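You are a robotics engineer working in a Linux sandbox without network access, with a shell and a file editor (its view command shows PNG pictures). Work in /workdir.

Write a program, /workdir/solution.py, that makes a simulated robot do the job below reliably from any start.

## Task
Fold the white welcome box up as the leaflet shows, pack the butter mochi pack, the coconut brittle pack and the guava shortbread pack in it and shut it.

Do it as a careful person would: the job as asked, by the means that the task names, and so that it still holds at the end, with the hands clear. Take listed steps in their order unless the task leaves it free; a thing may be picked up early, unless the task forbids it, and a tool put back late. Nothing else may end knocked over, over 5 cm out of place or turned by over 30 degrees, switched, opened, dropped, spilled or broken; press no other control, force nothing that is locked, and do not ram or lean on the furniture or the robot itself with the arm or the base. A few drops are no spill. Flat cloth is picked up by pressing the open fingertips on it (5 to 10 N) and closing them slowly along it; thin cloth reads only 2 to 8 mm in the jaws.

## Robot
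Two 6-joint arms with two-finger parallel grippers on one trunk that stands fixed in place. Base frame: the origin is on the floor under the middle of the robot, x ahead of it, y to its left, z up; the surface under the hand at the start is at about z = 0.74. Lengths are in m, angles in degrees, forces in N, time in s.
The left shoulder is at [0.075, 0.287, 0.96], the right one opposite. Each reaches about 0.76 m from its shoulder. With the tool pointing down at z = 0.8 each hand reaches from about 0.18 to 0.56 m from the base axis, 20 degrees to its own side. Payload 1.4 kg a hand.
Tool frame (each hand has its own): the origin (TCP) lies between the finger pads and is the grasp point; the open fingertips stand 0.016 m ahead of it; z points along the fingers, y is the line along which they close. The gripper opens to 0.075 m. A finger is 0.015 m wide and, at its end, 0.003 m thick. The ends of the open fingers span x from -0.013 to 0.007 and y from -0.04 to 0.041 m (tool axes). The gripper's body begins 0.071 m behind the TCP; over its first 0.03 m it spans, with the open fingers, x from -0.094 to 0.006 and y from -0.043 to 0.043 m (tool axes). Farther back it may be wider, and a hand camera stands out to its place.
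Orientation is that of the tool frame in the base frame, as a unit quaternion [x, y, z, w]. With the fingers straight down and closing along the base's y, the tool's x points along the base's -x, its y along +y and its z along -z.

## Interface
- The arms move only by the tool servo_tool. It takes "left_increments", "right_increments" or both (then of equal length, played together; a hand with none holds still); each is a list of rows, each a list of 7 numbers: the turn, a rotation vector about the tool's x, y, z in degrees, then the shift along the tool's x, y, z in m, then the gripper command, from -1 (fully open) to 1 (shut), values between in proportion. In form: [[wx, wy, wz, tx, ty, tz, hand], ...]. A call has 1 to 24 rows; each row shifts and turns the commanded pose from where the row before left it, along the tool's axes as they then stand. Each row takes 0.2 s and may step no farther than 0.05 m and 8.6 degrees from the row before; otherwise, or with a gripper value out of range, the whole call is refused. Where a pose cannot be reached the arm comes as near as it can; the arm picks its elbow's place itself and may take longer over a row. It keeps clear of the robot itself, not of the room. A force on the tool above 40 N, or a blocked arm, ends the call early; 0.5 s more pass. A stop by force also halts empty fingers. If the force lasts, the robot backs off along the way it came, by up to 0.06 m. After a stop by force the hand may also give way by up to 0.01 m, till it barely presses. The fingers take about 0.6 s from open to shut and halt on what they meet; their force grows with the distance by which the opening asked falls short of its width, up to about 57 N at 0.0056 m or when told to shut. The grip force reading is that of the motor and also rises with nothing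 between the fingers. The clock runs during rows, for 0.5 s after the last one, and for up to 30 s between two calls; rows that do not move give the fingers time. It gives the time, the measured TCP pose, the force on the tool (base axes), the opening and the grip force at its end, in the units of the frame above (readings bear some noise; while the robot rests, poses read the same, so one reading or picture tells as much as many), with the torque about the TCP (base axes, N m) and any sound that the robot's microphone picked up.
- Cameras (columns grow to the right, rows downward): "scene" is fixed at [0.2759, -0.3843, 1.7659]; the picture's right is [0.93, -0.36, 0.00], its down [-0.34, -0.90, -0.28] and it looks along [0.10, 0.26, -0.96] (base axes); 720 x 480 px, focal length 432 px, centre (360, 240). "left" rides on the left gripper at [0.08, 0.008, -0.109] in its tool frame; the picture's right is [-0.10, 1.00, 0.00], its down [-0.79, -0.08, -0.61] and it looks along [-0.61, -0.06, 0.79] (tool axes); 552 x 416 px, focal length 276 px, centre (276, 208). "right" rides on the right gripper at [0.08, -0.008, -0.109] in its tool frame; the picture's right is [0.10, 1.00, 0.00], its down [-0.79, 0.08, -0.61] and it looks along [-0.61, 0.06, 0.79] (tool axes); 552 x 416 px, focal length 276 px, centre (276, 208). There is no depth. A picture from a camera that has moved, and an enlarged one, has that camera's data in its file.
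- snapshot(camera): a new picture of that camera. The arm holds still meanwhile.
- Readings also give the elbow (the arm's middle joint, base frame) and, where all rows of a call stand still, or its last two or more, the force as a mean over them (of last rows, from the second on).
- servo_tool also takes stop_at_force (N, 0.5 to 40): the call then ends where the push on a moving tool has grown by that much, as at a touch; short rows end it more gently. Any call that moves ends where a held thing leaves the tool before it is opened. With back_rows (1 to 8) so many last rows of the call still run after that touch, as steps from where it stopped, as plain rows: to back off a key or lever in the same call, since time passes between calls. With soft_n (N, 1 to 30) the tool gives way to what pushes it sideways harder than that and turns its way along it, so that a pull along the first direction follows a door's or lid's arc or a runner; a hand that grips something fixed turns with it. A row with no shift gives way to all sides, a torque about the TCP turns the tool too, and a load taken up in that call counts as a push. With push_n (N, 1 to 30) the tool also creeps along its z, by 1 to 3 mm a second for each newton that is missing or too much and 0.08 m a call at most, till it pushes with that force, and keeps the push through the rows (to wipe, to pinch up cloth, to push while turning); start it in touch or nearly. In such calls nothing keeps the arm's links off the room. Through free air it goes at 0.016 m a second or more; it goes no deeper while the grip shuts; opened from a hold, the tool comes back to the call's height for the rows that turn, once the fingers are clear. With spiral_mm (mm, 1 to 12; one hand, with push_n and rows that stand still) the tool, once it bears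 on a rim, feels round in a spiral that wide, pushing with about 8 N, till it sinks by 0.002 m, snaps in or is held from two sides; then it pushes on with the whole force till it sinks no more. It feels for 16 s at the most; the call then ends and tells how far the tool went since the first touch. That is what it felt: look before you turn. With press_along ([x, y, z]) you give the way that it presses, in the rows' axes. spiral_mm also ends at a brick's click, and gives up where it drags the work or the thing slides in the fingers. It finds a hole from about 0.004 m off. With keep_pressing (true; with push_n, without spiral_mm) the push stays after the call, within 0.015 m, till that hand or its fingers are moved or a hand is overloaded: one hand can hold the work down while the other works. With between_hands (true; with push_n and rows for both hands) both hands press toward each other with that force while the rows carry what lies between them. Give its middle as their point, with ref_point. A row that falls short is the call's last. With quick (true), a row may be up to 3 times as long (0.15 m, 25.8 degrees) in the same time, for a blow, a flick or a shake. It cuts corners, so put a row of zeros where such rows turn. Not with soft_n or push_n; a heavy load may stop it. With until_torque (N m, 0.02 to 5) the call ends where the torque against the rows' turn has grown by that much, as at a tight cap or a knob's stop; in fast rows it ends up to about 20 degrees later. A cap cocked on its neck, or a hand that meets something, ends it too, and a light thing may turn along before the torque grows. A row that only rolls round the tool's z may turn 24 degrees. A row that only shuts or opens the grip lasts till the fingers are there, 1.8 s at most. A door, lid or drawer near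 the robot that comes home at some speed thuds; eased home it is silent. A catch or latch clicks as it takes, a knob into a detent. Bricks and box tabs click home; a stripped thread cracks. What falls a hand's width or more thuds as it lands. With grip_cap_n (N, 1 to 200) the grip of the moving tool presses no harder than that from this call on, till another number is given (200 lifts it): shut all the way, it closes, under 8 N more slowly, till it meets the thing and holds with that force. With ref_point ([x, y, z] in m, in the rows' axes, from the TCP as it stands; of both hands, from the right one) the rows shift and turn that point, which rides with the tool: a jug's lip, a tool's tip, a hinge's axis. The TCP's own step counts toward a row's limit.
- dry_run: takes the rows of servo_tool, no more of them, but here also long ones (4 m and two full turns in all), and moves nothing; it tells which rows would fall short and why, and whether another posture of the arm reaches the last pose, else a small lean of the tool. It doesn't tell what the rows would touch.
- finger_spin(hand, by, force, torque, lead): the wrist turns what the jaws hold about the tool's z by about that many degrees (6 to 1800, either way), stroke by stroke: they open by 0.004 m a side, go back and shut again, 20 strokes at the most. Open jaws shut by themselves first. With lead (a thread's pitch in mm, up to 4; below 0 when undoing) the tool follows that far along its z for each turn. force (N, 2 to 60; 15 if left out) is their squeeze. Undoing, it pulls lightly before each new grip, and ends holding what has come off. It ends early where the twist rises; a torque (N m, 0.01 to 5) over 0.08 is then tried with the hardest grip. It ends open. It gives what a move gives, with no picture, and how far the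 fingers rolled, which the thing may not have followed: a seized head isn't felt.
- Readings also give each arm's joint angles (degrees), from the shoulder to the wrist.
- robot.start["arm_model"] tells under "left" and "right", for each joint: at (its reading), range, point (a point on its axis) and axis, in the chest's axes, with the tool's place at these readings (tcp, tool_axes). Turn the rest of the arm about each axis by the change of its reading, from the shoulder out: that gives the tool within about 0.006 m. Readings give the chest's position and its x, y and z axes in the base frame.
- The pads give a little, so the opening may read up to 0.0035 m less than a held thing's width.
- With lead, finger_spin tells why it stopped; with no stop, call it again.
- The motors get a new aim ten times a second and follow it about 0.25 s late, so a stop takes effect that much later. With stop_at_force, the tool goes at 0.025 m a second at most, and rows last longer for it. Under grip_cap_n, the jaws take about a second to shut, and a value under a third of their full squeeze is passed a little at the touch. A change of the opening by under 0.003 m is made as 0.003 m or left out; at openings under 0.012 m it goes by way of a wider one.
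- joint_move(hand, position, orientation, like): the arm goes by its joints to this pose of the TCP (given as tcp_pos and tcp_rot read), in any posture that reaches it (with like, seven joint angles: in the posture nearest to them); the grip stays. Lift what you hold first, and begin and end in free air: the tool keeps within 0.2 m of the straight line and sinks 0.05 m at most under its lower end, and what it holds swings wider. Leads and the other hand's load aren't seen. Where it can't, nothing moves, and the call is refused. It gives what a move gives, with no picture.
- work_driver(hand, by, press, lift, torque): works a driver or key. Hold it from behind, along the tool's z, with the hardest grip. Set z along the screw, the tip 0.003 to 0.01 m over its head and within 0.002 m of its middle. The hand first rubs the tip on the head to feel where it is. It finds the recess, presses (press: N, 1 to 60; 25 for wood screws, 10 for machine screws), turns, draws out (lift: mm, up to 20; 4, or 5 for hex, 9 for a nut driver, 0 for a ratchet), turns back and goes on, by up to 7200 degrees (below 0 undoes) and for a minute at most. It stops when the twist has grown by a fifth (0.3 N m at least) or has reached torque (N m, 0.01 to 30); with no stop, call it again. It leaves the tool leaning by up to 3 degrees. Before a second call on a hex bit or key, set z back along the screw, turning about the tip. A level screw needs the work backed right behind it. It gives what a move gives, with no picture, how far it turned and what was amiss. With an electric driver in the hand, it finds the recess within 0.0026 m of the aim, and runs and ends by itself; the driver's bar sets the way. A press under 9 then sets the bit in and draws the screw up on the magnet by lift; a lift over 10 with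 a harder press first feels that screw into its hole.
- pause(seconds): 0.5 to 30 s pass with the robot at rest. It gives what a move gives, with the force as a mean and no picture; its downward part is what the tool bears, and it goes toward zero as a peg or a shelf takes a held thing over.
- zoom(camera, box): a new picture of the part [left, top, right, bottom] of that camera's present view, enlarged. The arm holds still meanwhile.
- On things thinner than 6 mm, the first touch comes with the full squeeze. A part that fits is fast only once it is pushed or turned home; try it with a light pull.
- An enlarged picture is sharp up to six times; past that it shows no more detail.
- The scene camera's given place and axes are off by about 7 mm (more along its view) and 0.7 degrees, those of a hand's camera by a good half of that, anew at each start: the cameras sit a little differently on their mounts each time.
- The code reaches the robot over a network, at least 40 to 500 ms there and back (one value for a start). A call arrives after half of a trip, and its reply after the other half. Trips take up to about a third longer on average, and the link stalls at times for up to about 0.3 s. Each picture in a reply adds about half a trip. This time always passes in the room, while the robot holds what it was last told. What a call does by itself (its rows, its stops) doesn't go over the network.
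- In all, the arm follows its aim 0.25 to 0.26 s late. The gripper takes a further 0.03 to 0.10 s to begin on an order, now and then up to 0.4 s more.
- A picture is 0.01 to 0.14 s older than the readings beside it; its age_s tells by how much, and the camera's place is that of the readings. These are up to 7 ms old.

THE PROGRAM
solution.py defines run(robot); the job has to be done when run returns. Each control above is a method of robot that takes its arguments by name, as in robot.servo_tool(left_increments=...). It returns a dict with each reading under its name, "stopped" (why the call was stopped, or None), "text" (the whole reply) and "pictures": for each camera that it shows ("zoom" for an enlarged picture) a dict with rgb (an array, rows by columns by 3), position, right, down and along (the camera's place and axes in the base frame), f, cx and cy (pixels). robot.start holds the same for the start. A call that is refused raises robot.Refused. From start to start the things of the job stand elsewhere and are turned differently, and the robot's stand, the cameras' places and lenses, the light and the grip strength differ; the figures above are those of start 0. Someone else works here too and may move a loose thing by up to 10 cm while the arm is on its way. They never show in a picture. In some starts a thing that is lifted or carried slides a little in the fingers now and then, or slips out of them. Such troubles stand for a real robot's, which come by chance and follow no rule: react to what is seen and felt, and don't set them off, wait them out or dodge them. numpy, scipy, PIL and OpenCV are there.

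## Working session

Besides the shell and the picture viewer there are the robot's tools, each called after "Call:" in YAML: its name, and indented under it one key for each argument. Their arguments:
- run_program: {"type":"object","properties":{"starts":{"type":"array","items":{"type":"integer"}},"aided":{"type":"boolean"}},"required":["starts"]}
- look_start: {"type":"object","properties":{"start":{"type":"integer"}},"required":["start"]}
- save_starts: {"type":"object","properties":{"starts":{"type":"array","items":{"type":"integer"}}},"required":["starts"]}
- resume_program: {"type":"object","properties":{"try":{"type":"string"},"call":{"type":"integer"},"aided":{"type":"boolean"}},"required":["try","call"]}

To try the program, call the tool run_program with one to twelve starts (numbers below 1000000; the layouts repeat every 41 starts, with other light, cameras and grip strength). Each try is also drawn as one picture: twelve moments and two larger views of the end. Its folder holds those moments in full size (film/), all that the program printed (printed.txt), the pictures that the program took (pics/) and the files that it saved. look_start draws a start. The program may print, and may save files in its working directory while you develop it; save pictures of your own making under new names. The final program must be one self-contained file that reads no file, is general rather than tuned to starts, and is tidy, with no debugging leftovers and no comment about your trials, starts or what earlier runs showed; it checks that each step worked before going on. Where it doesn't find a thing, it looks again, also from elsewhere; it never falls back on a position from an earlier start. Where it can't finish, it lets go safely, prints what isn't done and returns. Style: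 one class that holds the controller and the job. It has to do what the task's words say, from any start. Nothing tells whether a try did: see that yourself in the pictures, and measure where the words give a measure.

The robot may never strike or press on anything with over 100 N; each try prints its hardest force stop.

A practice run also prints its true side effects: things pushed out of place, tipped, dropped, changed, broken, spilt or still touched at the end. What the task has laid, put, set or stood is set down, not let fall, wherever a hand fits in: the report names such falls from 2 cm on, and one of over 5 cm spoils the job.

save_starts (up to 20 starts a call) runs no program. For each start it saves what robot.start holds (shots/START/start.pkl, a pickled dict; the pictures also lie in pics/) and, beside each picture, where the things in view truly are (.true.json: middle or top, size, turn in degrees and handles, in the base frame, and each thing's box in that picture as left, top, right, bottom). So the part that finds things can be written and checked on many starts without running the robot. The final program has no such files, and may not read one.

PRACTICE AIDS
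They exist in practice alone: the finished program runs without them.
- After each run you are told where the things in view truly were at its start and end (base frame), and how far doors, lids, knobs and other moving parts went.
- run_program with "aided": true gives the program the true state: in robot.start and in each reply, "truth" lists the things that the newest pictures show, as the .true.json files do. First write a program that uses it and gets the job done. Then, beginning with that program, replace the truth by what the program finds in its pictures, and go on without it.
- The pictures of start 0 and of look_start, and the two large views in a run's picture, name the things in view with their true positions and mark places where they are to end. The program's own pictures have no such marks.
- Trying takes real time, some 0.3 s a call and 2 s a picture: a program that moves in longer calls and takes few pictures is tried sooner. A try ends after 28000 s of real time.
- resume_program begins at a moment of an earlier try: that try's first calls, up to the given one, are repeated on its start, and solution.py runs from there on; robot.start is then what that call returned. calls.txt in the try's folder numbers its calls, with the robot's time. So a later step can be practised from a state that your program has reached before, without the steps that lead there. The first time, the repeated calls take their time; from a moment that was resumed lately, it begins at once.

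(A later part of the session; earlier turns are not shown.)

View /workdir/runs/118_start104/film.png

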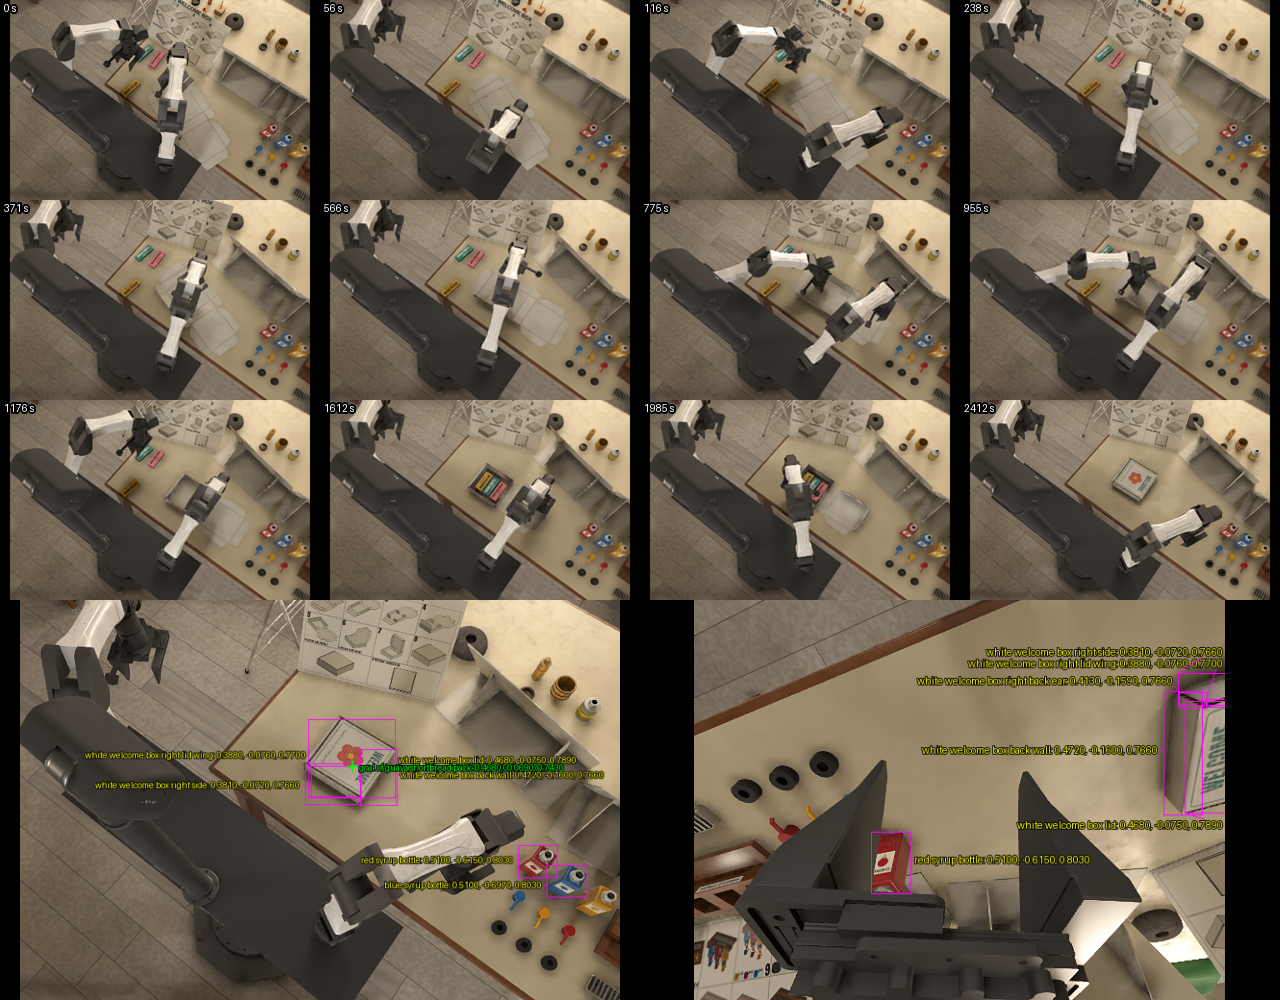

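View /workdir/runs/118_start101/film.png

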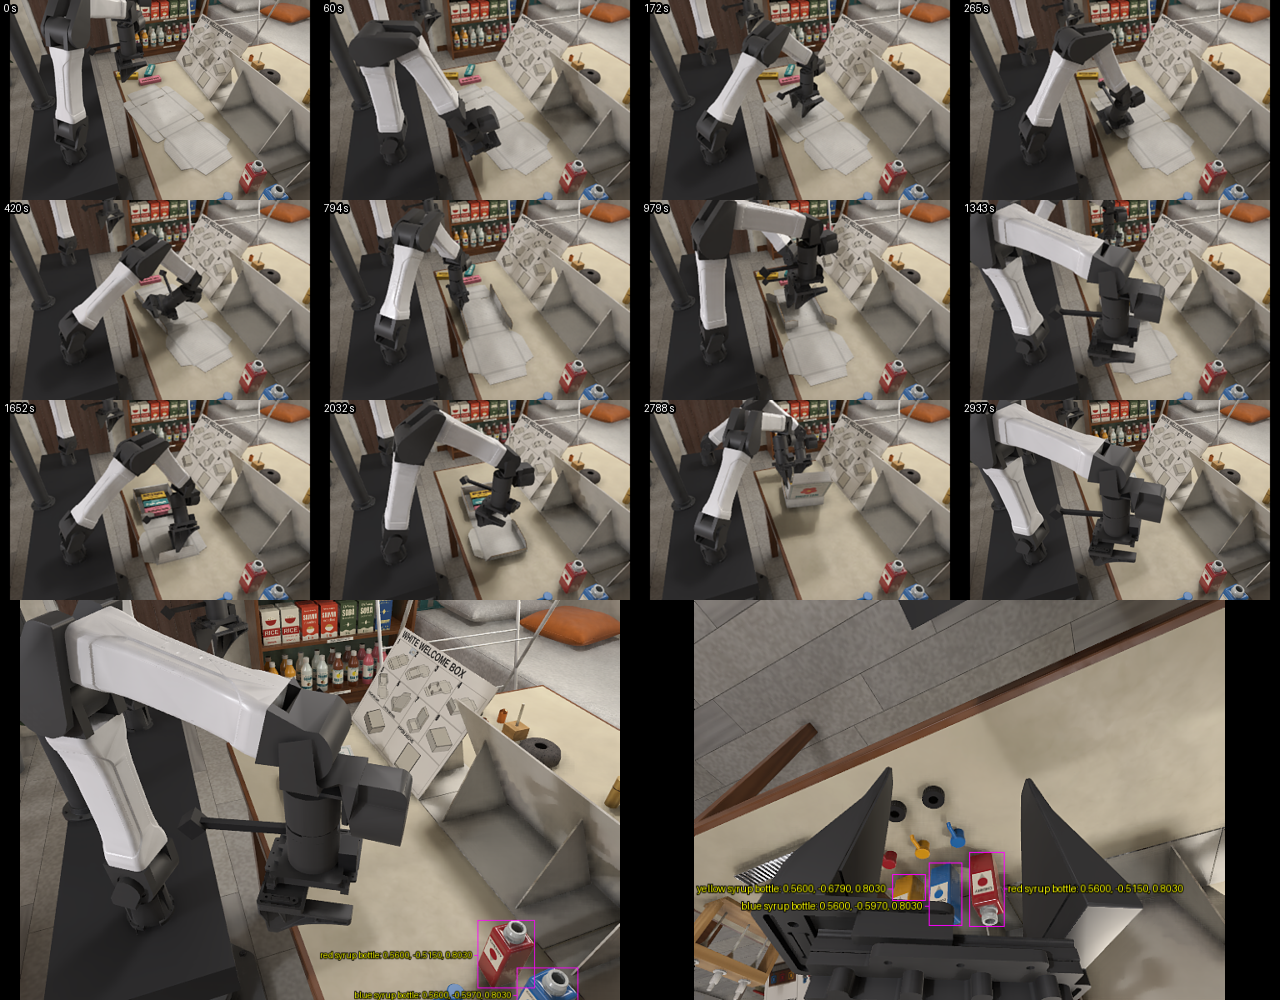

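```bash
cd /workdir/dev; cat box.py
```

```text
from arms import *


def finger_points():
    """Points on the two shut fingers, in the tool's axes, from the middle of their tips."""
    back = np.arange(0, 0.07, 0.002)
    return np.array([(x, side * (0.003 + 0.21 * b), -b) for b in back
                     for x in (0.007, -0.008 - 0.7 * b) for side in (-1, 1)])


def gripper_points(opening):
    """Points on the gripper and its camera (mm), in the tool's axes, from the middle of the fingertips."""
    fingers = [(x, side * (opening / 2 + 3 + 0.21 * b), -b) for b in range(0, 90, 3)
               for x in np.linspace(7, -10 - 0.9 * b, 5) for side in (-1, 1)]
    return np.array(fingers + [(x, y, -112) for x in range(40, 101, 5) for y in (-22, 22)])


def pack_pose(place, grip, up=0.0):
    """The tool's pose for a pack at this place; the grip is its pitch, its lean and its shift along the pack."""
    pitch, lean, shift = grip
    axes = turn(UP, place[2])
    rot = axes @ spin([lean, 0, 0]) @ spin([0, pitch, 0]) @ frame(-UP, np.array([1.0, 0, 0]))
    height = max(7, 3 + 30 * abs(sin(lean))) + 7 * abs(sin(pitch)) + up
    return (np.r_[place[:2], height] + axes @ [shift, 0, 0]) * MM + UP * TABLE - rot[:, 2] * TIP, rot


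def vantages(name):
    """Two spots from which a crease's angle shows well: over it, and well inside it."""
    _, (_, y), (across, along), _ = CREASES[name]
    if across:
        return [(across * x, min(y + 85, 250), 90) for x in (95, -38)]
    return [(0, y - along * inside, 0) for inside in (15, 130)]


class Box(Arms):
    def pinch(self, name, over, dwell, bias):
        """Pins a panel's parent with one finger and works the panel up with the other.

        A low panel is taken by its free edge and rocked up; one that stands is folded over and held there.
        On a flat one both fingers must touch down, one on the card and one on the desk: the bias tilts the hand.
        Gives how much nearer to the crease than it was set down the pinning finger came as the jaws closed."""
        hand = "right"
        _, point, outward, depth = CREASES[name]
        angle = self.angle(name)
        flat, low = angle < 9, angle < 45
        inset = min(66.5 - depth * max(cos(max(angle - 8, 0)), 0), depth + 8)
        level = bias - np.degrees(CARD / 75) if flat else 0
        slid = lost = 0.0

        def pose(lean, width, pitch, side, up=0.0):
            inward = -self.along(*outward)
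            axis = np.cross(UP, inward)
            rot = turn(axis, lean) @ turn(inward, pitch) @ frame(-UP, side * axis)
            middle = self.at(*point, CARD + up) + (inward * (inset + slid) - turn(axis, lean) @ inward * width / 2) * MM
            return middle - rot @ [0.007 if side * pitch < 0 else -0.008 if pitch else 0, 0, TIP], rot

        def scope(grip):
            """A grip's merit, and the steepest lean that the arm reaches with it."""
            q, spare = self.inverse(hand, *pose(level, 75, *grip, 15))
            for lean in range(26 if flat else 44, 19, -3):
                if self.inverse(hand, *pose(lean, depth, *grip), q)[1] > 6:
                    break
            return lean - abs(grip[0]) * (0.8 if flat else 0.2) + 5 * min(spare, 4) + spare / 50, lean, grip

        pitches = (0, 8, -8, 16, -16) if flat else (0, 12, -12, 24, -24)
        _, steepest, grip = max(map(scope, itertools.product(pitches, (1, -1))))
        self.approach(hand, lambda: pose(level, 75, *grip, 4), 75)
        self.touch(hand)
        load, inward = 25, -self.along(*outward)
        pivot = self.at(*point, CARD) + inward * inset * MM
        up = self.slack(hand, *pose(level, 75, *grip), pivot) / MM
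        self.note(name, grip, "ease %d up %.1f" % (steepest, up))

        def pressed(lean, width, shove=0.0, short=0.0):
            """The tool leant about its pinned finger, with the jaws told to close this much past the width."""
            push = shove * inward - load * UP
            return (*self.bearing(hand, *pose(lean, width, *grip, up), push, pivot + inward * slid * MM), width - short)

        def press(*step, gain=0.15, **options):
            """Makes a step and trims the load; gives the pinned fingertip's place along the inward line."""
            nonlocal up
            self.move(hand, [pressed(*step)], **options)
            up = np.clip(up - gain * (load - self.force(hand)[2]), -10, 14)
            self.trace(name, step[0])
            return self.pose(hand)[0] @ inward / MM + self.width(hand) / 2

        for count in (4, 1):
            first = press(level, 75, gain=0.3, count=count, grip_cap_n=200)
        if low:
            lean = level
            for _ in range(10):
                before = self.width(hand)
                last = press(lean, before - 2, 0, 8, count=2, grip_cap_n=10 if flat else 14)
                if before - self.width(hand) < 1:
                    if before < depth + inset + 2.5 or not flat:
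                        break
                    lean += 0.8
            load = 28.5 + 3.5 * inward @ unit((pivot - self.shoulder(hand)) * [1, 1, 0])
            if flat:
                press(lean, self.width(hand), 0, 8, count=2)
                last = press(lean, self.width(hand), 3, 8, count=3, grip_cap_n=22)
            pinned = self.width(hand) - depth * cos(angle)
            slid, lost = last - first, inset - pinned
            self.note("slid %.0f lost %.0f" % (slid, lost))
            for more in np.linspace(0, steepest - level, 2 + steepest // 5)[1:] if lost < 20 else []:
                rise = min(depth * sin(angle) + pinned * sin(more), depth)
                lean, width = level + more, pinned * cos(more) + np.sqrt(depth ** 2 - rise ** 2) - more / 9
                short = min(8, width - pinned * sin(over - 17) / sin(over - 17 - more))
                press(lean, width, 5, short, grip_cap_n=22 if flat and more < 16 else 15)
        else:
            for bend in np.linspace(30, over, 8):
                x, z = max(0.75 * depth * cos(bend) + inset, 9), 0.75 * depth * sin(bend) - CARD
                lean = np.clip(np.degrees(np.arctan2(z, x)), 0, steepest)
                press(lean, x / cos(lean), np.interp(bend, (50, 110, 150, 175), (0, 9, 9, 5)), count=2, grip_cap_n=30)
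        self.wait(4 if low else dwell)
        self.trace(name, 99)
        load = 16
        self.move(hand, [pressed(lean, width, 2) for width in np.linspace(self.width(hand), 75, 11)[1:]], grip_cap_n=200)
        self.lift(hand, 20)
        self.measure(hand, vantages(name), {name: (max(int(angle) - 12, -2), int(0.66 * over) + 8, 2)})
        print()
        return lost

    def crease(self, name, x, over, dwell, rest):
        """With the box at this x, folds a panel up from the desk and bends it over, so that it stays standing.

        A pinning finger that slides bears too little of the load; jaws that close on nothing were tilted too far."""
        bias = -0.5
        for _ in range(20):
            flat = self.angle(name) < 9
            self.station(x, 12 if flat else 25)
            lost = self.pinch(name, over, dwell, bias)
            if self.angle(name) > rest:
                return
            rest -= self.angle(name) > rest - 5
            bias += flat * (-1.3 if lost > 30 else np.clip((lost - 5) / 8, -0.6, 1))
        raise RuntimeError("the %s would not fold up" % name)

    def station(self, x, within=10):
        """Brings the box to this x in its row, square to the robot as soon as it has a wall to be moved by."""
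        centre = np.array([x, self.row])
        if self.angle("right side") > 55:
            self.carry(centre, 180, within)
        else:
            self.slide(centre, max(within, 13))

    def slide(self, centre, within):
        """Slides the flat blank over the table with two fingertips pressed on its base."""
        hand = "right"
        for _ in range(3):
            if np.linalg.norm(centre - self.shape[:2] * MM) < within * MM:
                return
            self.approach(hand, lambda: (self.at(25, 0, 8) + UP * TIP, frame(-UP, self.along(1, 0))), 75)
            self.touch(hand)
            p, rot = self.pose(hand)
            way = np.r_[centre - self.shape[:2] * MM, 0]
            length = np.linalg.norm(way) / MM
            twist = np.clip(wrap(180 - self.shape[2]), -0.3 * length, 0.3 * length)
            up = self.slack(hand, p, rot)
            for s in np.linspace(0, 1.05, 3 + int(length / 12)):
                push = min(9, s * length) * unit(way) - 18 * UP
                self.move(hand, [self.bearing(hand, p + way * s + UP * up, turn(UP, twist * s) @ rot, push)], count=2)
                up -= 0.2 * MM * (18 - self.force(hand)[2])
                self.note("%.0f/%.0f" % (np.linalg.norm(self.force(hand)[:2]), self.force(hand)[2]))
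            self.trace("right side", 0)
            self.shape[:3] += *(self.pose(hand)[0] - p)[:2] / MM, twist / 2
            self.lift(hand, 80)
            self.look(hand)

    def carry(self, centre, yaw, within):
        """Moves the box over the table by the side wall that faces the robot."""
        hand = "right"

        def poses(side):
            way, twist = np.r_[centre - self.shape[:2] * MM, 0], wrap(yaw - self.shape[2])
            p, middle = self.at(88.5, 0, 18) + UP * TIP, self.at(0, 0)
            return [(middle + way * s + turn(UP, twist * s) @ (p - middle),
                     turn(UP, twist * s) @ frame(-UP, self.along(0, side))) for s in np.linspace(0, 1, 6)]

        for _ in range(3):
            if np.linalg.norm(centre / MM - self.shape[:2]) < within and abs(wrap(yaw - self.shape[2])) < within / 2:
                return
            side = max((1, -1), key=lambda side: self.room(hand, poses(side)))
            self.approach(hand, lambda: (poses(side)[0][0] + self.along(1, 0) * 6 * MM, poses(side)[0][1]), 40)
            self.move(hand, [(*poses(side)[0], 0)], count=6, grip_cap_n=25)
            if self.width(hand) > 1:
                self.move(hand, poses(side), step=0.012, sweep=4)
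                self.follow(hand, poses(side)[-1:], tries=3, sink=0)
                self.shape[:3] = *centre / MM, yaw
            self.jaws(hand, 30, count=2, grip_cap_n=200)
            self.lift(hand, 50)
            self.measure(hand, vantages("right side")[1:], {"right side": (50, 104, 2)})

    def apart(self, hand, poses, least):
        """An orientation, leaning away from the other hand, with which all of poses(orientation) are in reach."""
        side = 1 if hand == "right" else -1
        away = unit((poses(np.eye(3))[0][0] - self.shoulder(hand)) * [1, 1, 0])
        best = -np.inf, None
        for more in range(0, 56, 4):
            rot = frame(self.along(0, side) * -np.tan(np.radians(least)) + away * np.tan(np.radians(more)) - UP,
                        self.along(1, 0))
            way = poses(rot)
            spare = self.room(hand, [(way[0][0] + UP * 45 * MM, way[0][1])] + way)
            if spare > best[0]:
                best = spare + 1, rot
            if spare > 8:
                break
        return best[1]

    def hold(self, hand, x, y):
        """Pins the base to the table with the shut fingers."""
        def pose(rot):
            return self.at(x, y, CARD + 5) - rot[:, 2] * TIP, rot

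        rot = self.apart(hand, lambda rot: [pose(rot)], 18)
        self.approach(hand, lambda: pose(rot), 0)
        self.touch(hand)
        self.bear_down(hand)
        self.trace("right side", 0, hand)

    def withdraw(self, hand):
        """Takes a hand up and out of the other one's way."""
        if self.pose(hand)[0][2] < 0.86:
            self.lift(hand, 70)
        p = self.at(40, 230 if hand == "right" else -320, 200)
        self.hover(hand, p, frame(-UP, self.along(1, 0)), self.opening[hand])

    def bend_over(self, name, over, lower):
        """Pushes a standing side over and down with the shut right fingers, so that it springs back to square."""
        hand, first, depth = "right", min(self.angle(name) - 8, 80), CREASES[name][3]

        def pose(angle, rot, clear=0.0):
            hinge, out, _, normal = self.panel(name, angle)
            radius, points = depth - np.interp(angle, (70, 135), (18, 12 + lower)), finger_points() @ rot.T
            points = points[points @ out < (depth + 1 - radius) * MM + max(0, np.min(points @ out))]
            tip = hinge + (self.along(0, 1) * 50 + out * radius - normal * (CARD / 2 + clear)) * MM
            return tip - normal * np.max(points @ normal) - rot[:, 2] * TIP, rot

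        angles = np.linspace(first, 135, 6)[1:]
        rot = self.apart(hand, lambda rot: [pose(first, rot, 7)] + [pose(a, rot) for a in angles], 10)
        self.approach(hand, lambda: pose(first, rot, 7), 0)
        self.follow(hand, [pose(a, rot) for a in angles])
        lead = 0.0
        for angle, push in np.linspace((135, 6), (over, 22), 8)[1:]:
            _, out, _, normal = self.panel(name, angle)
            p, lateral = pose(angle, rot)[0], min(push + 2, 18)
            self.move(hand, [self.bearing(hand, p + out * lead, rot, normal * [lateral, lateral, push])], count=2)
            lead = np.clip(lead + 0.5 * (p - self.pose(hand)[0]) @ out, -8 * MM, 8 * MM)
            self.trace(name, angle)
            self.note("%.0f" % (lead / MM))
        self.wait(4)
        self.move(hand, [pose(a, rot, 4) for a in (135, 110, 92)], count=2)
        self.lift(hand)
        front, back = (ear for ear in CREASES if CREASES[ear][0] == name)
        self.measure(hand, vantages(name), {name: (64, 108, 2), back: (-60, 10, 4)})
        self.shape = self.bent({front: self.angle(back)})
        print()

    def fold_ear(self, name, hand, dwell):
        """Sweeps an ear in and far past square with the shut fingers, while the other hand holds the base.

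        The fingers push low and rise as they go, or the ear's corner would dig into the card below."""
        wall, (side, end), _, length = CREASES[name]
        sign = np.sign(side)

        def pose(angle, clear=0.0):
            height = np.interp(angle, (-5, 70, 150), (9, 25, 11))
            radius = np.interp(angle, (30, 90), (length - 10, 38))
            hinge = self.at(sign * (88 + 45 * cos(self.angle(wall)) * (1 if clear else 0.4)), end, height)
            fold = turn(UP, sign * np.sign(end) * angle)
            out, normal = fold @ self.along(0, end), fold @ self.along(-sign, 0)
            rot = turn(self.along(1, 0), -12 * np.sign(end)) @ frame(-UP, self.along(1, 0))
            if sign > 0:
                rot = rot @ turn(UP, -np.sign(end) * np.interp(angle, (30, 150), (-45, 0)))
            else:
                rot = turn(self.along(0, 1), np.interp(angle, (70, 125), (0, 25))) @ rot
            tip = hinge + out * radius * MM
            for _ in range(3):
                rot = self.eased(hand, tip, rot, 7)
                points = finger_points() @ rot.T
                points = points[points[:, 2] < (48 - height if clear else 42 - height) * MM]
                tip = (hinge + out * (radius * MM - np.mean(points @ out))
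                       - normal * ((CARD / 2 + clear) * MM + np.max(points @ normal)))
< truncated lines 284-529 >
...kew))[:, 0] + [0, 0, skew]
            first = pack_pose(start, grip, self.floor(name))
            if cost >= best[0] or self.room(hand, [first, pack_pose(start, grip, 32)]) < 4:
                continue
            free = self.clearance(name, first, opening)
            for (rank, goal), around in itertools.product(enumerate(goals if free > -2 else []), (0, 180)):
                twist = (goal[2] - start[2] + 90) % 180 - 90
                end = np.r_[goal[:2], start[2] + twist - around * np.sign(twist)]
                last = pack_pose(end, grip, CARD)
                total = cost + 0.8 * max(0, 6 - free) + abs(end - start)[2] / 180 + rank / 6
                if (total < best[0] and self.room(hand, [last]) > 4 and self.clearance(name, last, width + 2) > 1
                        and self.room(hand, [first, *self.pack_way(start, end, grip), last]) > 3):
                    best = total, (hand, grip, start, end, opening)
        return best[1]

    def plan(self, name, hands=HANDS):
        """A route for a pack: into the box, or else to the free strip before it, which both hands reach."""
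        stages = []
        for y, x in itertools.product((-150, -136, -200), (0, -50, 50, -100)):
            stage = np.r_[self.at(x, y)[:2] / MM, self.shape[2]]
            rim = np.linspace(*pack_corners(name, stage)[[[0, 3], [1, 2]], :2], 9).reshape(-1, 2)
            gaps = [outside(pack_corners(other, self.places[other])[:4, :2], rim).min() for other in set(PACKS) - {name}]
            if min(gaps) > 14 and np.linalg.norm(self.places[name][:2] - stage[:2]) > 25:
                stages.append(stage)
        ways = [(hand, self.slot(name)[:1], (0, 10, -10, 20)) for hand in reversed(hands)]
        ways += [(hand, stages, (0, 12, -12, 24, -24, 34, 44), (0, 10, -10), (0, 22, -22)) for hand in hands]
        return next(filter(None, (self.route(name, *way) for way in ways)), None)

    def floor(self, name):
        """How high over the desk a pack lies (mm)."""
        return CARD * (np.abs(self.footprint(name).mean(0)).max() < 80)

    def transfer(self, name, hand, grip, start, end, opening):
        """Takes a pack with a light grip and sets it down at the end of its route."""
        width = PACKS[name][0][0]
        self.travel(hand, *pack_pose(start, grip, 34 + 8 * self.floor(name)), opening)
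        self.follow(hand, [pack_pose(start, grip, self.floor(name) + up) for up in (28, 22, 10, 0)])
        self.move(hand, [(*self.command[hand], 0)], count=8, grip_cap_n=5)
        self.note("held %.1f" % self.width(hand), self.reading[hand + "_grip_force"])
        if abs(self.width(hand) - width) < 6 and self.move(hand, self.pack_way(start, end, grip), step=0.015, sweep=5):
            ends = [end]
            if np.linalg.norm(end[:2] - self.shape[:2]) < 90:
                self.glance(hand)
                ends = [np.r_[place[:2], end[2] + (place[2] - end[2] + 90) % 180 - 90] for place in self.slot(name)]
            way = [(ends[0], up) for up in (66, 45, 28)] * (len(ends) - 1) + [(ends[0], 12), (ends[-1], 6)]
            self.follow(hand, [pack_pose(place, grip, up) for place, up in way], tries=2)
            self.follow(hand, [pack_pose(ends[-1], grip, 2 * (len(ends) - 1) - 0.5)], tries=2)
            self.note("w %.1f F %.0f" % (self.width(hand), self.force(hand)[2]))
            self.places[name] = ends[-1]
        self.jaws(hand, min(75, max(self.width(hand), width) + 7), count=4)
        self.lift(hand, 70)

    def find(self, hand, name, rot):
        """Looks for a pack from over its last place, or from as near as the upright hand comes; else all around."""
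        out = np.r_[self.places[name][:2] * MM, 0] - self.shoulder(hand)
        short = max(0, np.linalg.norm(out) - 0.47)
        spot = self.shoulder(hand) + out - unit(out) * short + UP * (0.865 + short / 2)
        self.hover(hand, spot, frame(-UP, -out if short > 0.05 else rot[:, 0]), 75)
        view = self.view(hand)
        if np.linalg.norm(self.places[name][:2] - self.shape[:2]) < 90:
            self.glance(hand)
        if name not in self.spot_packs(view):
            self.aside("right")
            self.survey([name])

    def pack(self):
        """Puts the packs in the box in their order; one that blocks the way goes first."""
        self.station(0.43, 15)
        self.park("right")
        self.survey(PACKS)
        for _ in range(24):
            left = [name for name in PACKS if not self.stowed(name)]
            name, plan = next(((name, plan) for name in left for plan in [self.plan(name)] if plan), (None, None))
            if not plan:
                break
            hand, grip, start = plan[:3]
            self.note(name, hand, grip, start, plan[3])
            self.aside("left" if hand == "right" else "right")
            self.find(hand, name, pack_pose(start, grip)[1])
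            plan = self.plan(name, [hand])
            if plan and np.linalg.norm(self.places[name][:2] - start[:2]) < 30:
                self.transfer(name, *plan)
                self.find(hand, name, self.command[hand][1])
                self.note(self.footprint(name).mean(0))
                print()
        if left:
            raise RuntimeError("the %s could not be packed" % " and the ".join(left))

    def aside(self, hand):
        """Parks a hand unless it is far from the box and the packs."""
        if self.pose(hand)[0][1] * (1 if hand == "left" else -1) < 0.36:
            self.park(hand)

    # ---------------------------------------------------------------- shutting

    def fold_flap(self):
        self.row = np.clip(-0.08, self.shape[1] * MM + 0.05, self.shape[1] * MM + 0.12)
        self.aside("left")
        self.crease("lid flap", 0.41, 115, 4, 56)

    def fold_wings(self):
        self.crease("left lid wing", 0.41, 164, 3, 92)
        self.crease("right lid wing", max(0.445, self.inboard - 0.01), 164, 3, 92)

    def lid_point(self, wall, lid, x, s, out):
        """A point s from the lid's crease and so far out from its inner face, at these angles."""
        rot, shift = (part[PANELS.index("lid")] for part in layout(self.bent({"back wall": wall, "lid": lid})))
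        return (rot @ [x, CREASES["lid"][1][1] + s, CARD / 2 + out] + shift) * MM

    def measure_lid(self):
        """Gives the sum of the back wall's and the lid's angles: 180 when the box is shut.

        A shut lid's rims lie on the tray's, so it is the packs that tell whether the box is open."""
        self.hover("right", self.at(40, -10, 290), frame(-UP, self.along(1, 0)), 75, 0.99)
        if len(self.spot_packs(self.look("right", "back wall"))) > 1 or self.angle("back wall") < 60:
            self.shape = self.bent({"back wall": min(self.angle("back wall"), 46), "lid": min(self.angle("lid"), 54)})
            self.measure("right", [(50, 30, 0), (50, 190, 0)], {"back wall": (0, 72, 4), "lid": (0, 64, 2)}, 290)
        else:
            self.measure("right", [(20, 130, 0), (50, 165, 0)], {"lid": (24, 100, 1)}, 165, -35)
        return self.angle("back wall") + self.angle("lid")

    def steady(self):
        """Sets the shut left fingers against the front wall, so that the box cannot slide while the lid goes up."""
        rows = [(-18, 35, 40, 0), (-10, 25, 40, 0), (-3, 25, 40, 0)]
        self.approach("left", lambda: self.front_way(rows)[0], 0)
        self.follow("left", self.front_way(rows)[1:])

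    def raise_lid(self):
        """Stands the back wall and the lid up by the near wing, which swivels in the fingers, till they stay raised."""
        hand = "right"

        def pose(wall, lean, tilt):
            swivel = turn(self.along(1, 0), lean * wall / 85 - wall) @ frame(-UP, self.along(0, 1))
            return self.lid_point(wall, 0, 79, 105, 28), turn(self.along(1, 0), wall) @ turn(self.along(0, 1), tilt) @ swivel

        grips = [(lean, -7) for lean in range(55, 20, -5)] + [(25, 0), (25, 5), (20, 5)]
        for _ in range(3):
            first, angles = self.angle("back wall"), np.linspace(self.angle("back wall"), 85, 7)
            grip = next((grip for grip in grips if self.room(hand, [pose(a, *grip) for a in angles]) > 6), grips[-1])
            self.note("grip", grip)
            self.approach(hand, lambda: pose(first, *grip), 36, 0.87)
            self.jaws(hand, 0, count=5, grip_cap_n=14)
            if self.width(hand) > 1:
                self.follow(hand, [pose(a, *grip) for a in angles[1:]])
                self.wait(4)
                self.follow(hand, [pose(a, *grip) for a in (65, 45)])
            self.jaws(hand, 36, count=3, grip_cap_n=200)
            p, rot = self.command[hand]
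            self.move(hand, [(p - rot[:, 2] * 50 * MM, rot)])
            if self.measure_lid() > 25:
                return
        raise RuntimeError("the lid would not stay raised")

    def lid_pose(self, wall, lid, clear=0.0):
        """The right tool with its shut fingers on the lid's outer face."""
        total = wall + lid
        lean = np.interp(total, (15, 50, 90, 160), (-43, -37, -25, -28))
        rot = turn(self.along(1, 0), lean) @ frame(-UP, self.along(1, 0))
        s = np.interp(total, (15, 45, 90, 150), (150, 140, 120, 95))
        hinge = self.lid_point(wall, lid, 0, 0, 0)
        out, normal = unit(self.lid_point(wall, lid, 0, 1, 0) - hinge), unit(self.lid_point(wall, lid, 0, 0, 1) - hinge)
        rot = self.eased("right", hinge + out * s * MM + UP * 0.03, rot)
        near = finger_points() @ rot.T
        near = near[near @ out < (174 - s) * MM + max(0, np.min(near @ out))]
        tip = hinge + out * s * MM - normal * ((CARD / 2 + clear) * MM + np.max(near @ normal))
        return tip - rot[:, 2] * TIP, rot

    def swing_lid(self):
        """Goes under the raised lid with the right fingers and pushes it over, till it stands ajar over the box."""
        hand, wall, lid = "right", self.angle("back wall"), self.angle("lid")
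        p, rot = self.lid_pose(wall, lid, 10)
        self.travel(hand, p + self.along(0, 1) * 42 * MM, rot, 0, max(0.91, self.lid_point(wall, lid, 0, 173, 0)[2] + 0.05))
        self.follow(hand, [(p, rot)])
        way = [self.lid_pose(*angles) for angles in np.linspace((wall, lid), (90, max(lid, 30)), 8)]
        way += [self.lid_pose(90, angle) for angle in (40, 50, 58, 66) if angle > lid]
        self.shape = self.bent({"back wall": 90, "lid": 66})
        return self.follow(hand, way, most=18)

    def tuck_way(self, rows):
        """The left tool's poses for rows of: the outer fingertip's y and z, the inner one's y, and the lid's slope."""
        def pose(y, z, inner, slope, pitch):
            top = 51.2 + (91.5 - inner) * np.tan(np.radians(slope))
            lean, width = np.degrees(np.arctan2(top - z, inner - y)), np.hypot(top - z, inner - y)
            return self.front_pose(inner + 91.5, top + 7.5 * sin(pitch), lean, width, pitch)

        for pitch in range(0, 44, 4):
            way = [pose(*row, pitch) for row in rows]
            if self.room("left", way) > 7:
                break
        return way

    def tuck(self):
        """One left finger holds the lid down while the other tucks the flap in; the right fingers back the box up."""
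        rows = [(-190, 122, -122, 24), (-119, 120, -51, 33), (-118, 104, -48, 26), (-112, 92, -45, 20),
                (-94, 83, -40, 19), (-84, 76, -34, 18.5), (-74, 72, -28, 18), (-67, 68, -22, 17),
                (-70, 62, -20, 13), (-77, 59, -22, 9), (-88, 60, -26, 4), (-100, 57, -31, 0)]
        p, rot = self.pose("left")
        self.move("left", [(p + UP * 2 * MM, rot), (p - rot[:, 2] * 60 * MM, rot)], count=2)
        self.travel("left", *self.tuck_way(rows)[0], 0.88)
        self.glance("left", "back wall")
        way = self.tuck_way(rows)
        self.follow("left", way[1:4])
        self.state()
        p, rot = self.pose("right")
        self.move("right", [(p + UP * 25 * MM, rot), (p + UP * 25 * MM + self.along(0, 1) * 0.1, rot)])
        rot = self.eased("right", self.at(0, 100, 80), turn(self.along(1, 0), -35) @ frame(-UP, self.along(1, 0)))
        behind = (125, 60), (118, 38), (104, 38), (95, 38)
        self.follow("right", [(self.at(0, y, z) - rot[:, 2] * TIP, rot) for y, z in behind])
        self.state()
        if self.follow("left", way[4:8], tries=2, most=16) and self.follow("left", way[8:], most=20):
            self.wait(8)
        self.state()

    def press_lid(self):
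        """Presses a lid that stands a little ajar right down."""
        def way(rot):
            return [(self.at(0, -60, z) - rot[:, 2] * TIP, rot) for z in (100, 85, 70, 60, 54, 50, 47)]

        rot = self.apart("left", way, 5)
        self.approach("left", lambda: way(rot)[0], 0, 0.87)
        self.follow("left", way(rot)[1:], most=16)
        self.wait(8)

    def shut(self):
        """Raises the lid, swings it over and tucks it in, till it stays shut with the hands clear."""
        total = 0
        self.station(0.43, 25)
        for attempt in range(5):
            if total > 155:
                self.press_lid()
            else:
                self.steady()
                if total <= 25:
                    self.raise_lid()
                if self.swing_lid():
                    self.tuck()
            self.lift("left", 70)
            self.park("left", 0.88)
            if total <= 155:
                self.shift("right", self.along(0, 1) * 35 * MM)
                self.lift("right", 80)
            self.park("right", 0.88)
            self.shape = self.bent({"back wall": 88, "lid": 92, "lid flap": 88})
            self.wait(10)
            total = self.measure_lid()
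            self.state()
            if total > 178.5 - attempt:
                self.park("right", 0.95)
                return
            self.shape = self.bent({"lid flap": 70})
        raise RuntimeError("the lid would not stay shut")

    # ---------------------------------------------------------------- the job

    def let_go(self):
        """Opens both hands a little where they are and takes them away."""
        for hand in HANDS:
            self.tare(hand)
            self.jaws(hand, self.width(hand) + 10, count=4)
            self.lift(hand, 80)
        for hand in HANDS:
            self.park(hand, 0.9)

    def work(self):
        stages = {"folding the box up": (self.get_bearings, self.fold_sides, self.square_sides, self.fold_ears,
                                         self.reach_under, self.roll_front),
                  "packing it": (self.pack,),
                  "shutting it": (self.fold_flap, self.fold_wings, self.shut)}
        for done, steps in enumerate(stages.values()):
            try:
                for step in steps:
                    step()
            except (RuntimeError, self.robot.Refused) as trouble:
                print("Not done: %s (%s)." % (", ".join(list(stages)[done:]), trouble))
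                self.let_go()
                return
        print("The box is folded, packed and shut.")
```

```bash
cd /workdir; sed -n 284,420p dev/box.py
```

```text
            return tip - rot[:, 2] * TIP, rot

        first = min(self.angle(name) - 5, 80)
        angles = np.r_[np.arange(first + 20, 152, 24), 160, 160]
        self.approach(hand, lambda: pose(first, 9), 0)
        self.note("pitch", *["%.0f" % np.degrees(np.arcsin(pose(a)[1][:, 2] @ self.along(-1, 0))) for a in angles[:5]])
        if self.follow(hand, [pose(a) for a in angles], most=12):
            self.wait(dwell)
            self.move(hand, [pose(a, 4) for a in (120, 85)])
        self.lift(hand, 50)
        self.measure(hand, [(np.clip(side, -20, 65), 1.7 * end, 0)], {name: (-60, 112, 2)})
        print()

    def front_pose(self, u, z, lean, width, pitch):
        """The left tool with its inner fingertip u inside the front crease and z over the table."""
        rot = turn(self.along(0, 1), pitch) @ turn(self.along(1, 0), lean) @ frame(-UP, self.along(1, 0))
        inner = np.sign(rot[:, 1] @ self.along(0, 1)) * rot[:, 1]
        return self.at(0, u - 91.5, z) - inner * width / 2 * MM - rot[:, 2] * TIP, rot, width

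    def front_way(self, rows):
        """The left tool's poses for rows of front_pose, pitched outward as far as the arm needs to reach them."""
        for pitch in range(0, 44, 4):
            way = [self.front_pose(*row, pitch) for row in rows]
            if self.room("left", way) > 7:
                break
        return way

    def wall_grip(self, y, out=0.0):
        """The right tool's pose for gripping the side wall that faces the robot."""
        p = self.at(88.5 + out, y, 18) + UP * TIP
        return p, max((frame(-UP, self.along(0, side)) for side in (1, -1)), key=lambda rot: self.room("right", [(p, rot)]))

    def fold_sides(self):
        self.survey(PACKS)
        rows = [row for row in self.shape[1] - np.arange(0, 41, 10) if row == self.shape[1] or row > -250]
        self.row = max(rows, key=lambda row: min(6, *(self.gap([x, row, 180]) for x in (400, self.inboard / MM)))) * MM
        self.note("row", self.row)
        self.crease("right side", self.inboard, 135, 4, 62)
        self.crease("left side", 0.40, 135, 4, 62)

    def square_sides(self):
        """Bends both sides far over, while the left hand holds the base, so that they stand square."""
        self.station(np.interp(self.row, (-0.26, -0.19), (0.385, 0.415)))
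        for name, x in (("right side", 0), ("left side", 42)):
            self.withdraw("right")
            if self.holder:
                self.lift("left")
            self.hold("left", x, -40)
            over, lower = 157, 0
            for _ in range(4):
                self.bend_over(name, over, lower)
                if self.angle(name) > 89:
                    break
                slipped = self.angle(name) < 81
                over, lower = min(over + 5 * (not slipped), 166), min(lower + 5 * slipped, 10)
            if self.angle(name) < 82:
                raise RuntimeError("the %s would not stand square" % name)

    def fold_ears(self):
        for end, pusher, dwell, rest in (("back", "right", 3, 83), ("front", "left", 0.5, 76)):
            if end == "front":
                self.withdraw("left")
                self.hold("right", 0, 40)
            for name in ("right %s ear" % end, "left %s ear" % end):
                for _ in range(4):
                    self.fold_ear(name, pusher, dwell)
                    if self.angle(name) > rest:
                        break
                else:
                    raise RuntimeError("the %s would not fold in" % name)
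        self.withdraw("right")
        self.shape = self.bent({side: min(self.angle(side), 87) for side in ("right side", "left side")})

    def reach_under(self):
        """Tips the tray back by its near wall and slips the left fingers under the inner wall's free end."""
        rows = [(-116, 30, 53, 0), (-92, 29, 53, 0), (-70, 29, 53, 0), (-69, 46, 46, 0), (-58, 60, 38, 0), (-38, 72, 33, 0),
                (-20, 76, 30, 0), (-60, 62, 38, 0), (-110, 55, 40, 0)]
        self.station(np.interp(self.row, (-0.26, -0.19), (0.385, 0.415)), 35)
        self.hover("left", *self.front_way(rows)[0])
        self.look("left")
        way = self.front_way(rows)
        self.approach("right", lambda: self.wall_grip(0, 2), 45)
        p, rot = self.wall_grip(0)
        self.move("right", [(p, rot, 0)], count=6, grip_cap_n=30)
        hinge, tilt = self.at(0, 91.5), turn(self.along(1, 0), -13)
        self.move("right", [(hinge + tilt @ (p - hinge) + UP * 3 * MM, tilt @ rot)], count=5)
        self.state()
        self.travel("left", *way[0])
        self.follow("left", way[1:3])
        self.move("right", [(p, rot)], count=5)
        self.follow("left", way[3:7])
        self.wait(4)
        self.move("left", way[7:])
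        self.jaws("right", 40, count=2, grip_cap_n=200)
        self.lift("right")
        self.measure("left", [(0, -170, 0)], {"front wall": (0, 70, 2)})

    def roll(self, rows):
        """Takes the inner wall over the ears along these rows, clamps it to the front wall and draws it down."""
        hand = "left"
        rows = rows + [(21, 34, 17, 45), (18, 23, 10, 37), (16, 13, 4, 32), (15, 6, 2, 30), (15, 18, 2, 30)]
        self.withdraw(hand)
        self.hold("right", 0, 45)
        self.hover(hand, *self.front_way(rows)[0])
        self.glance(hand, "front wall")
        *way, high = self.front_way(rows)
        self.approach(hand, lambda: way[0], way[0][2])
        self.follow(hand, way[1:-5])
        self.follow(hand, way[-5:], limit=0)
        self.jaws(hand, 4, count=7)
        self.trace("wall top", 0, hand)
        for _ in range(3):
            if "click" not in self.heard:
                self.draw_down(*high[:2])
        self.jaws(hand, 30, count=3, grip_cap_n=200)
        self.lift(hand)
        self.withdraw(hand)
        self.lift("right")
        self.shape = self.bent({"front wall": 90, "wall top": 85, "inner wall": 92, "right side": 90, "left side": 90,
                                "right front ear": 90, "left front ear": 90})

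    def draw_down(self, p, rot):
        """Bears down on the clamped walls and eases the grip till the fingers slip and drag the inner one along."""
        hand = "left"
        self.jaws(hand, 16, count=3, grip_cap_n=200)
        self.move(hand, [(p, rot, 16), (p, rot, 0)], count=4)
        self.trace("wall top", 101, hand)
        for cap in [22] * 8 + [18] * 3 + [15, 15, 12, 12, 9, 9, 6, 6]:
            self.shift(hand, -UP * 2.5 * MM * (self.force(hand)[2] < 21), grip_cap_n=cap)
            self.trace("wall top", cap, hand)
            if "click" in self.heard or self.pose(hand)[0][2] < p[2] - 11 * MM:
                break
        self.move(hand, [(self.pose(hand)[0] - UP * 2 * MM, rot)])

    def seat(self):
        """Presses the wall top down, so that the tabs go right home."""
        hand = "right"
```

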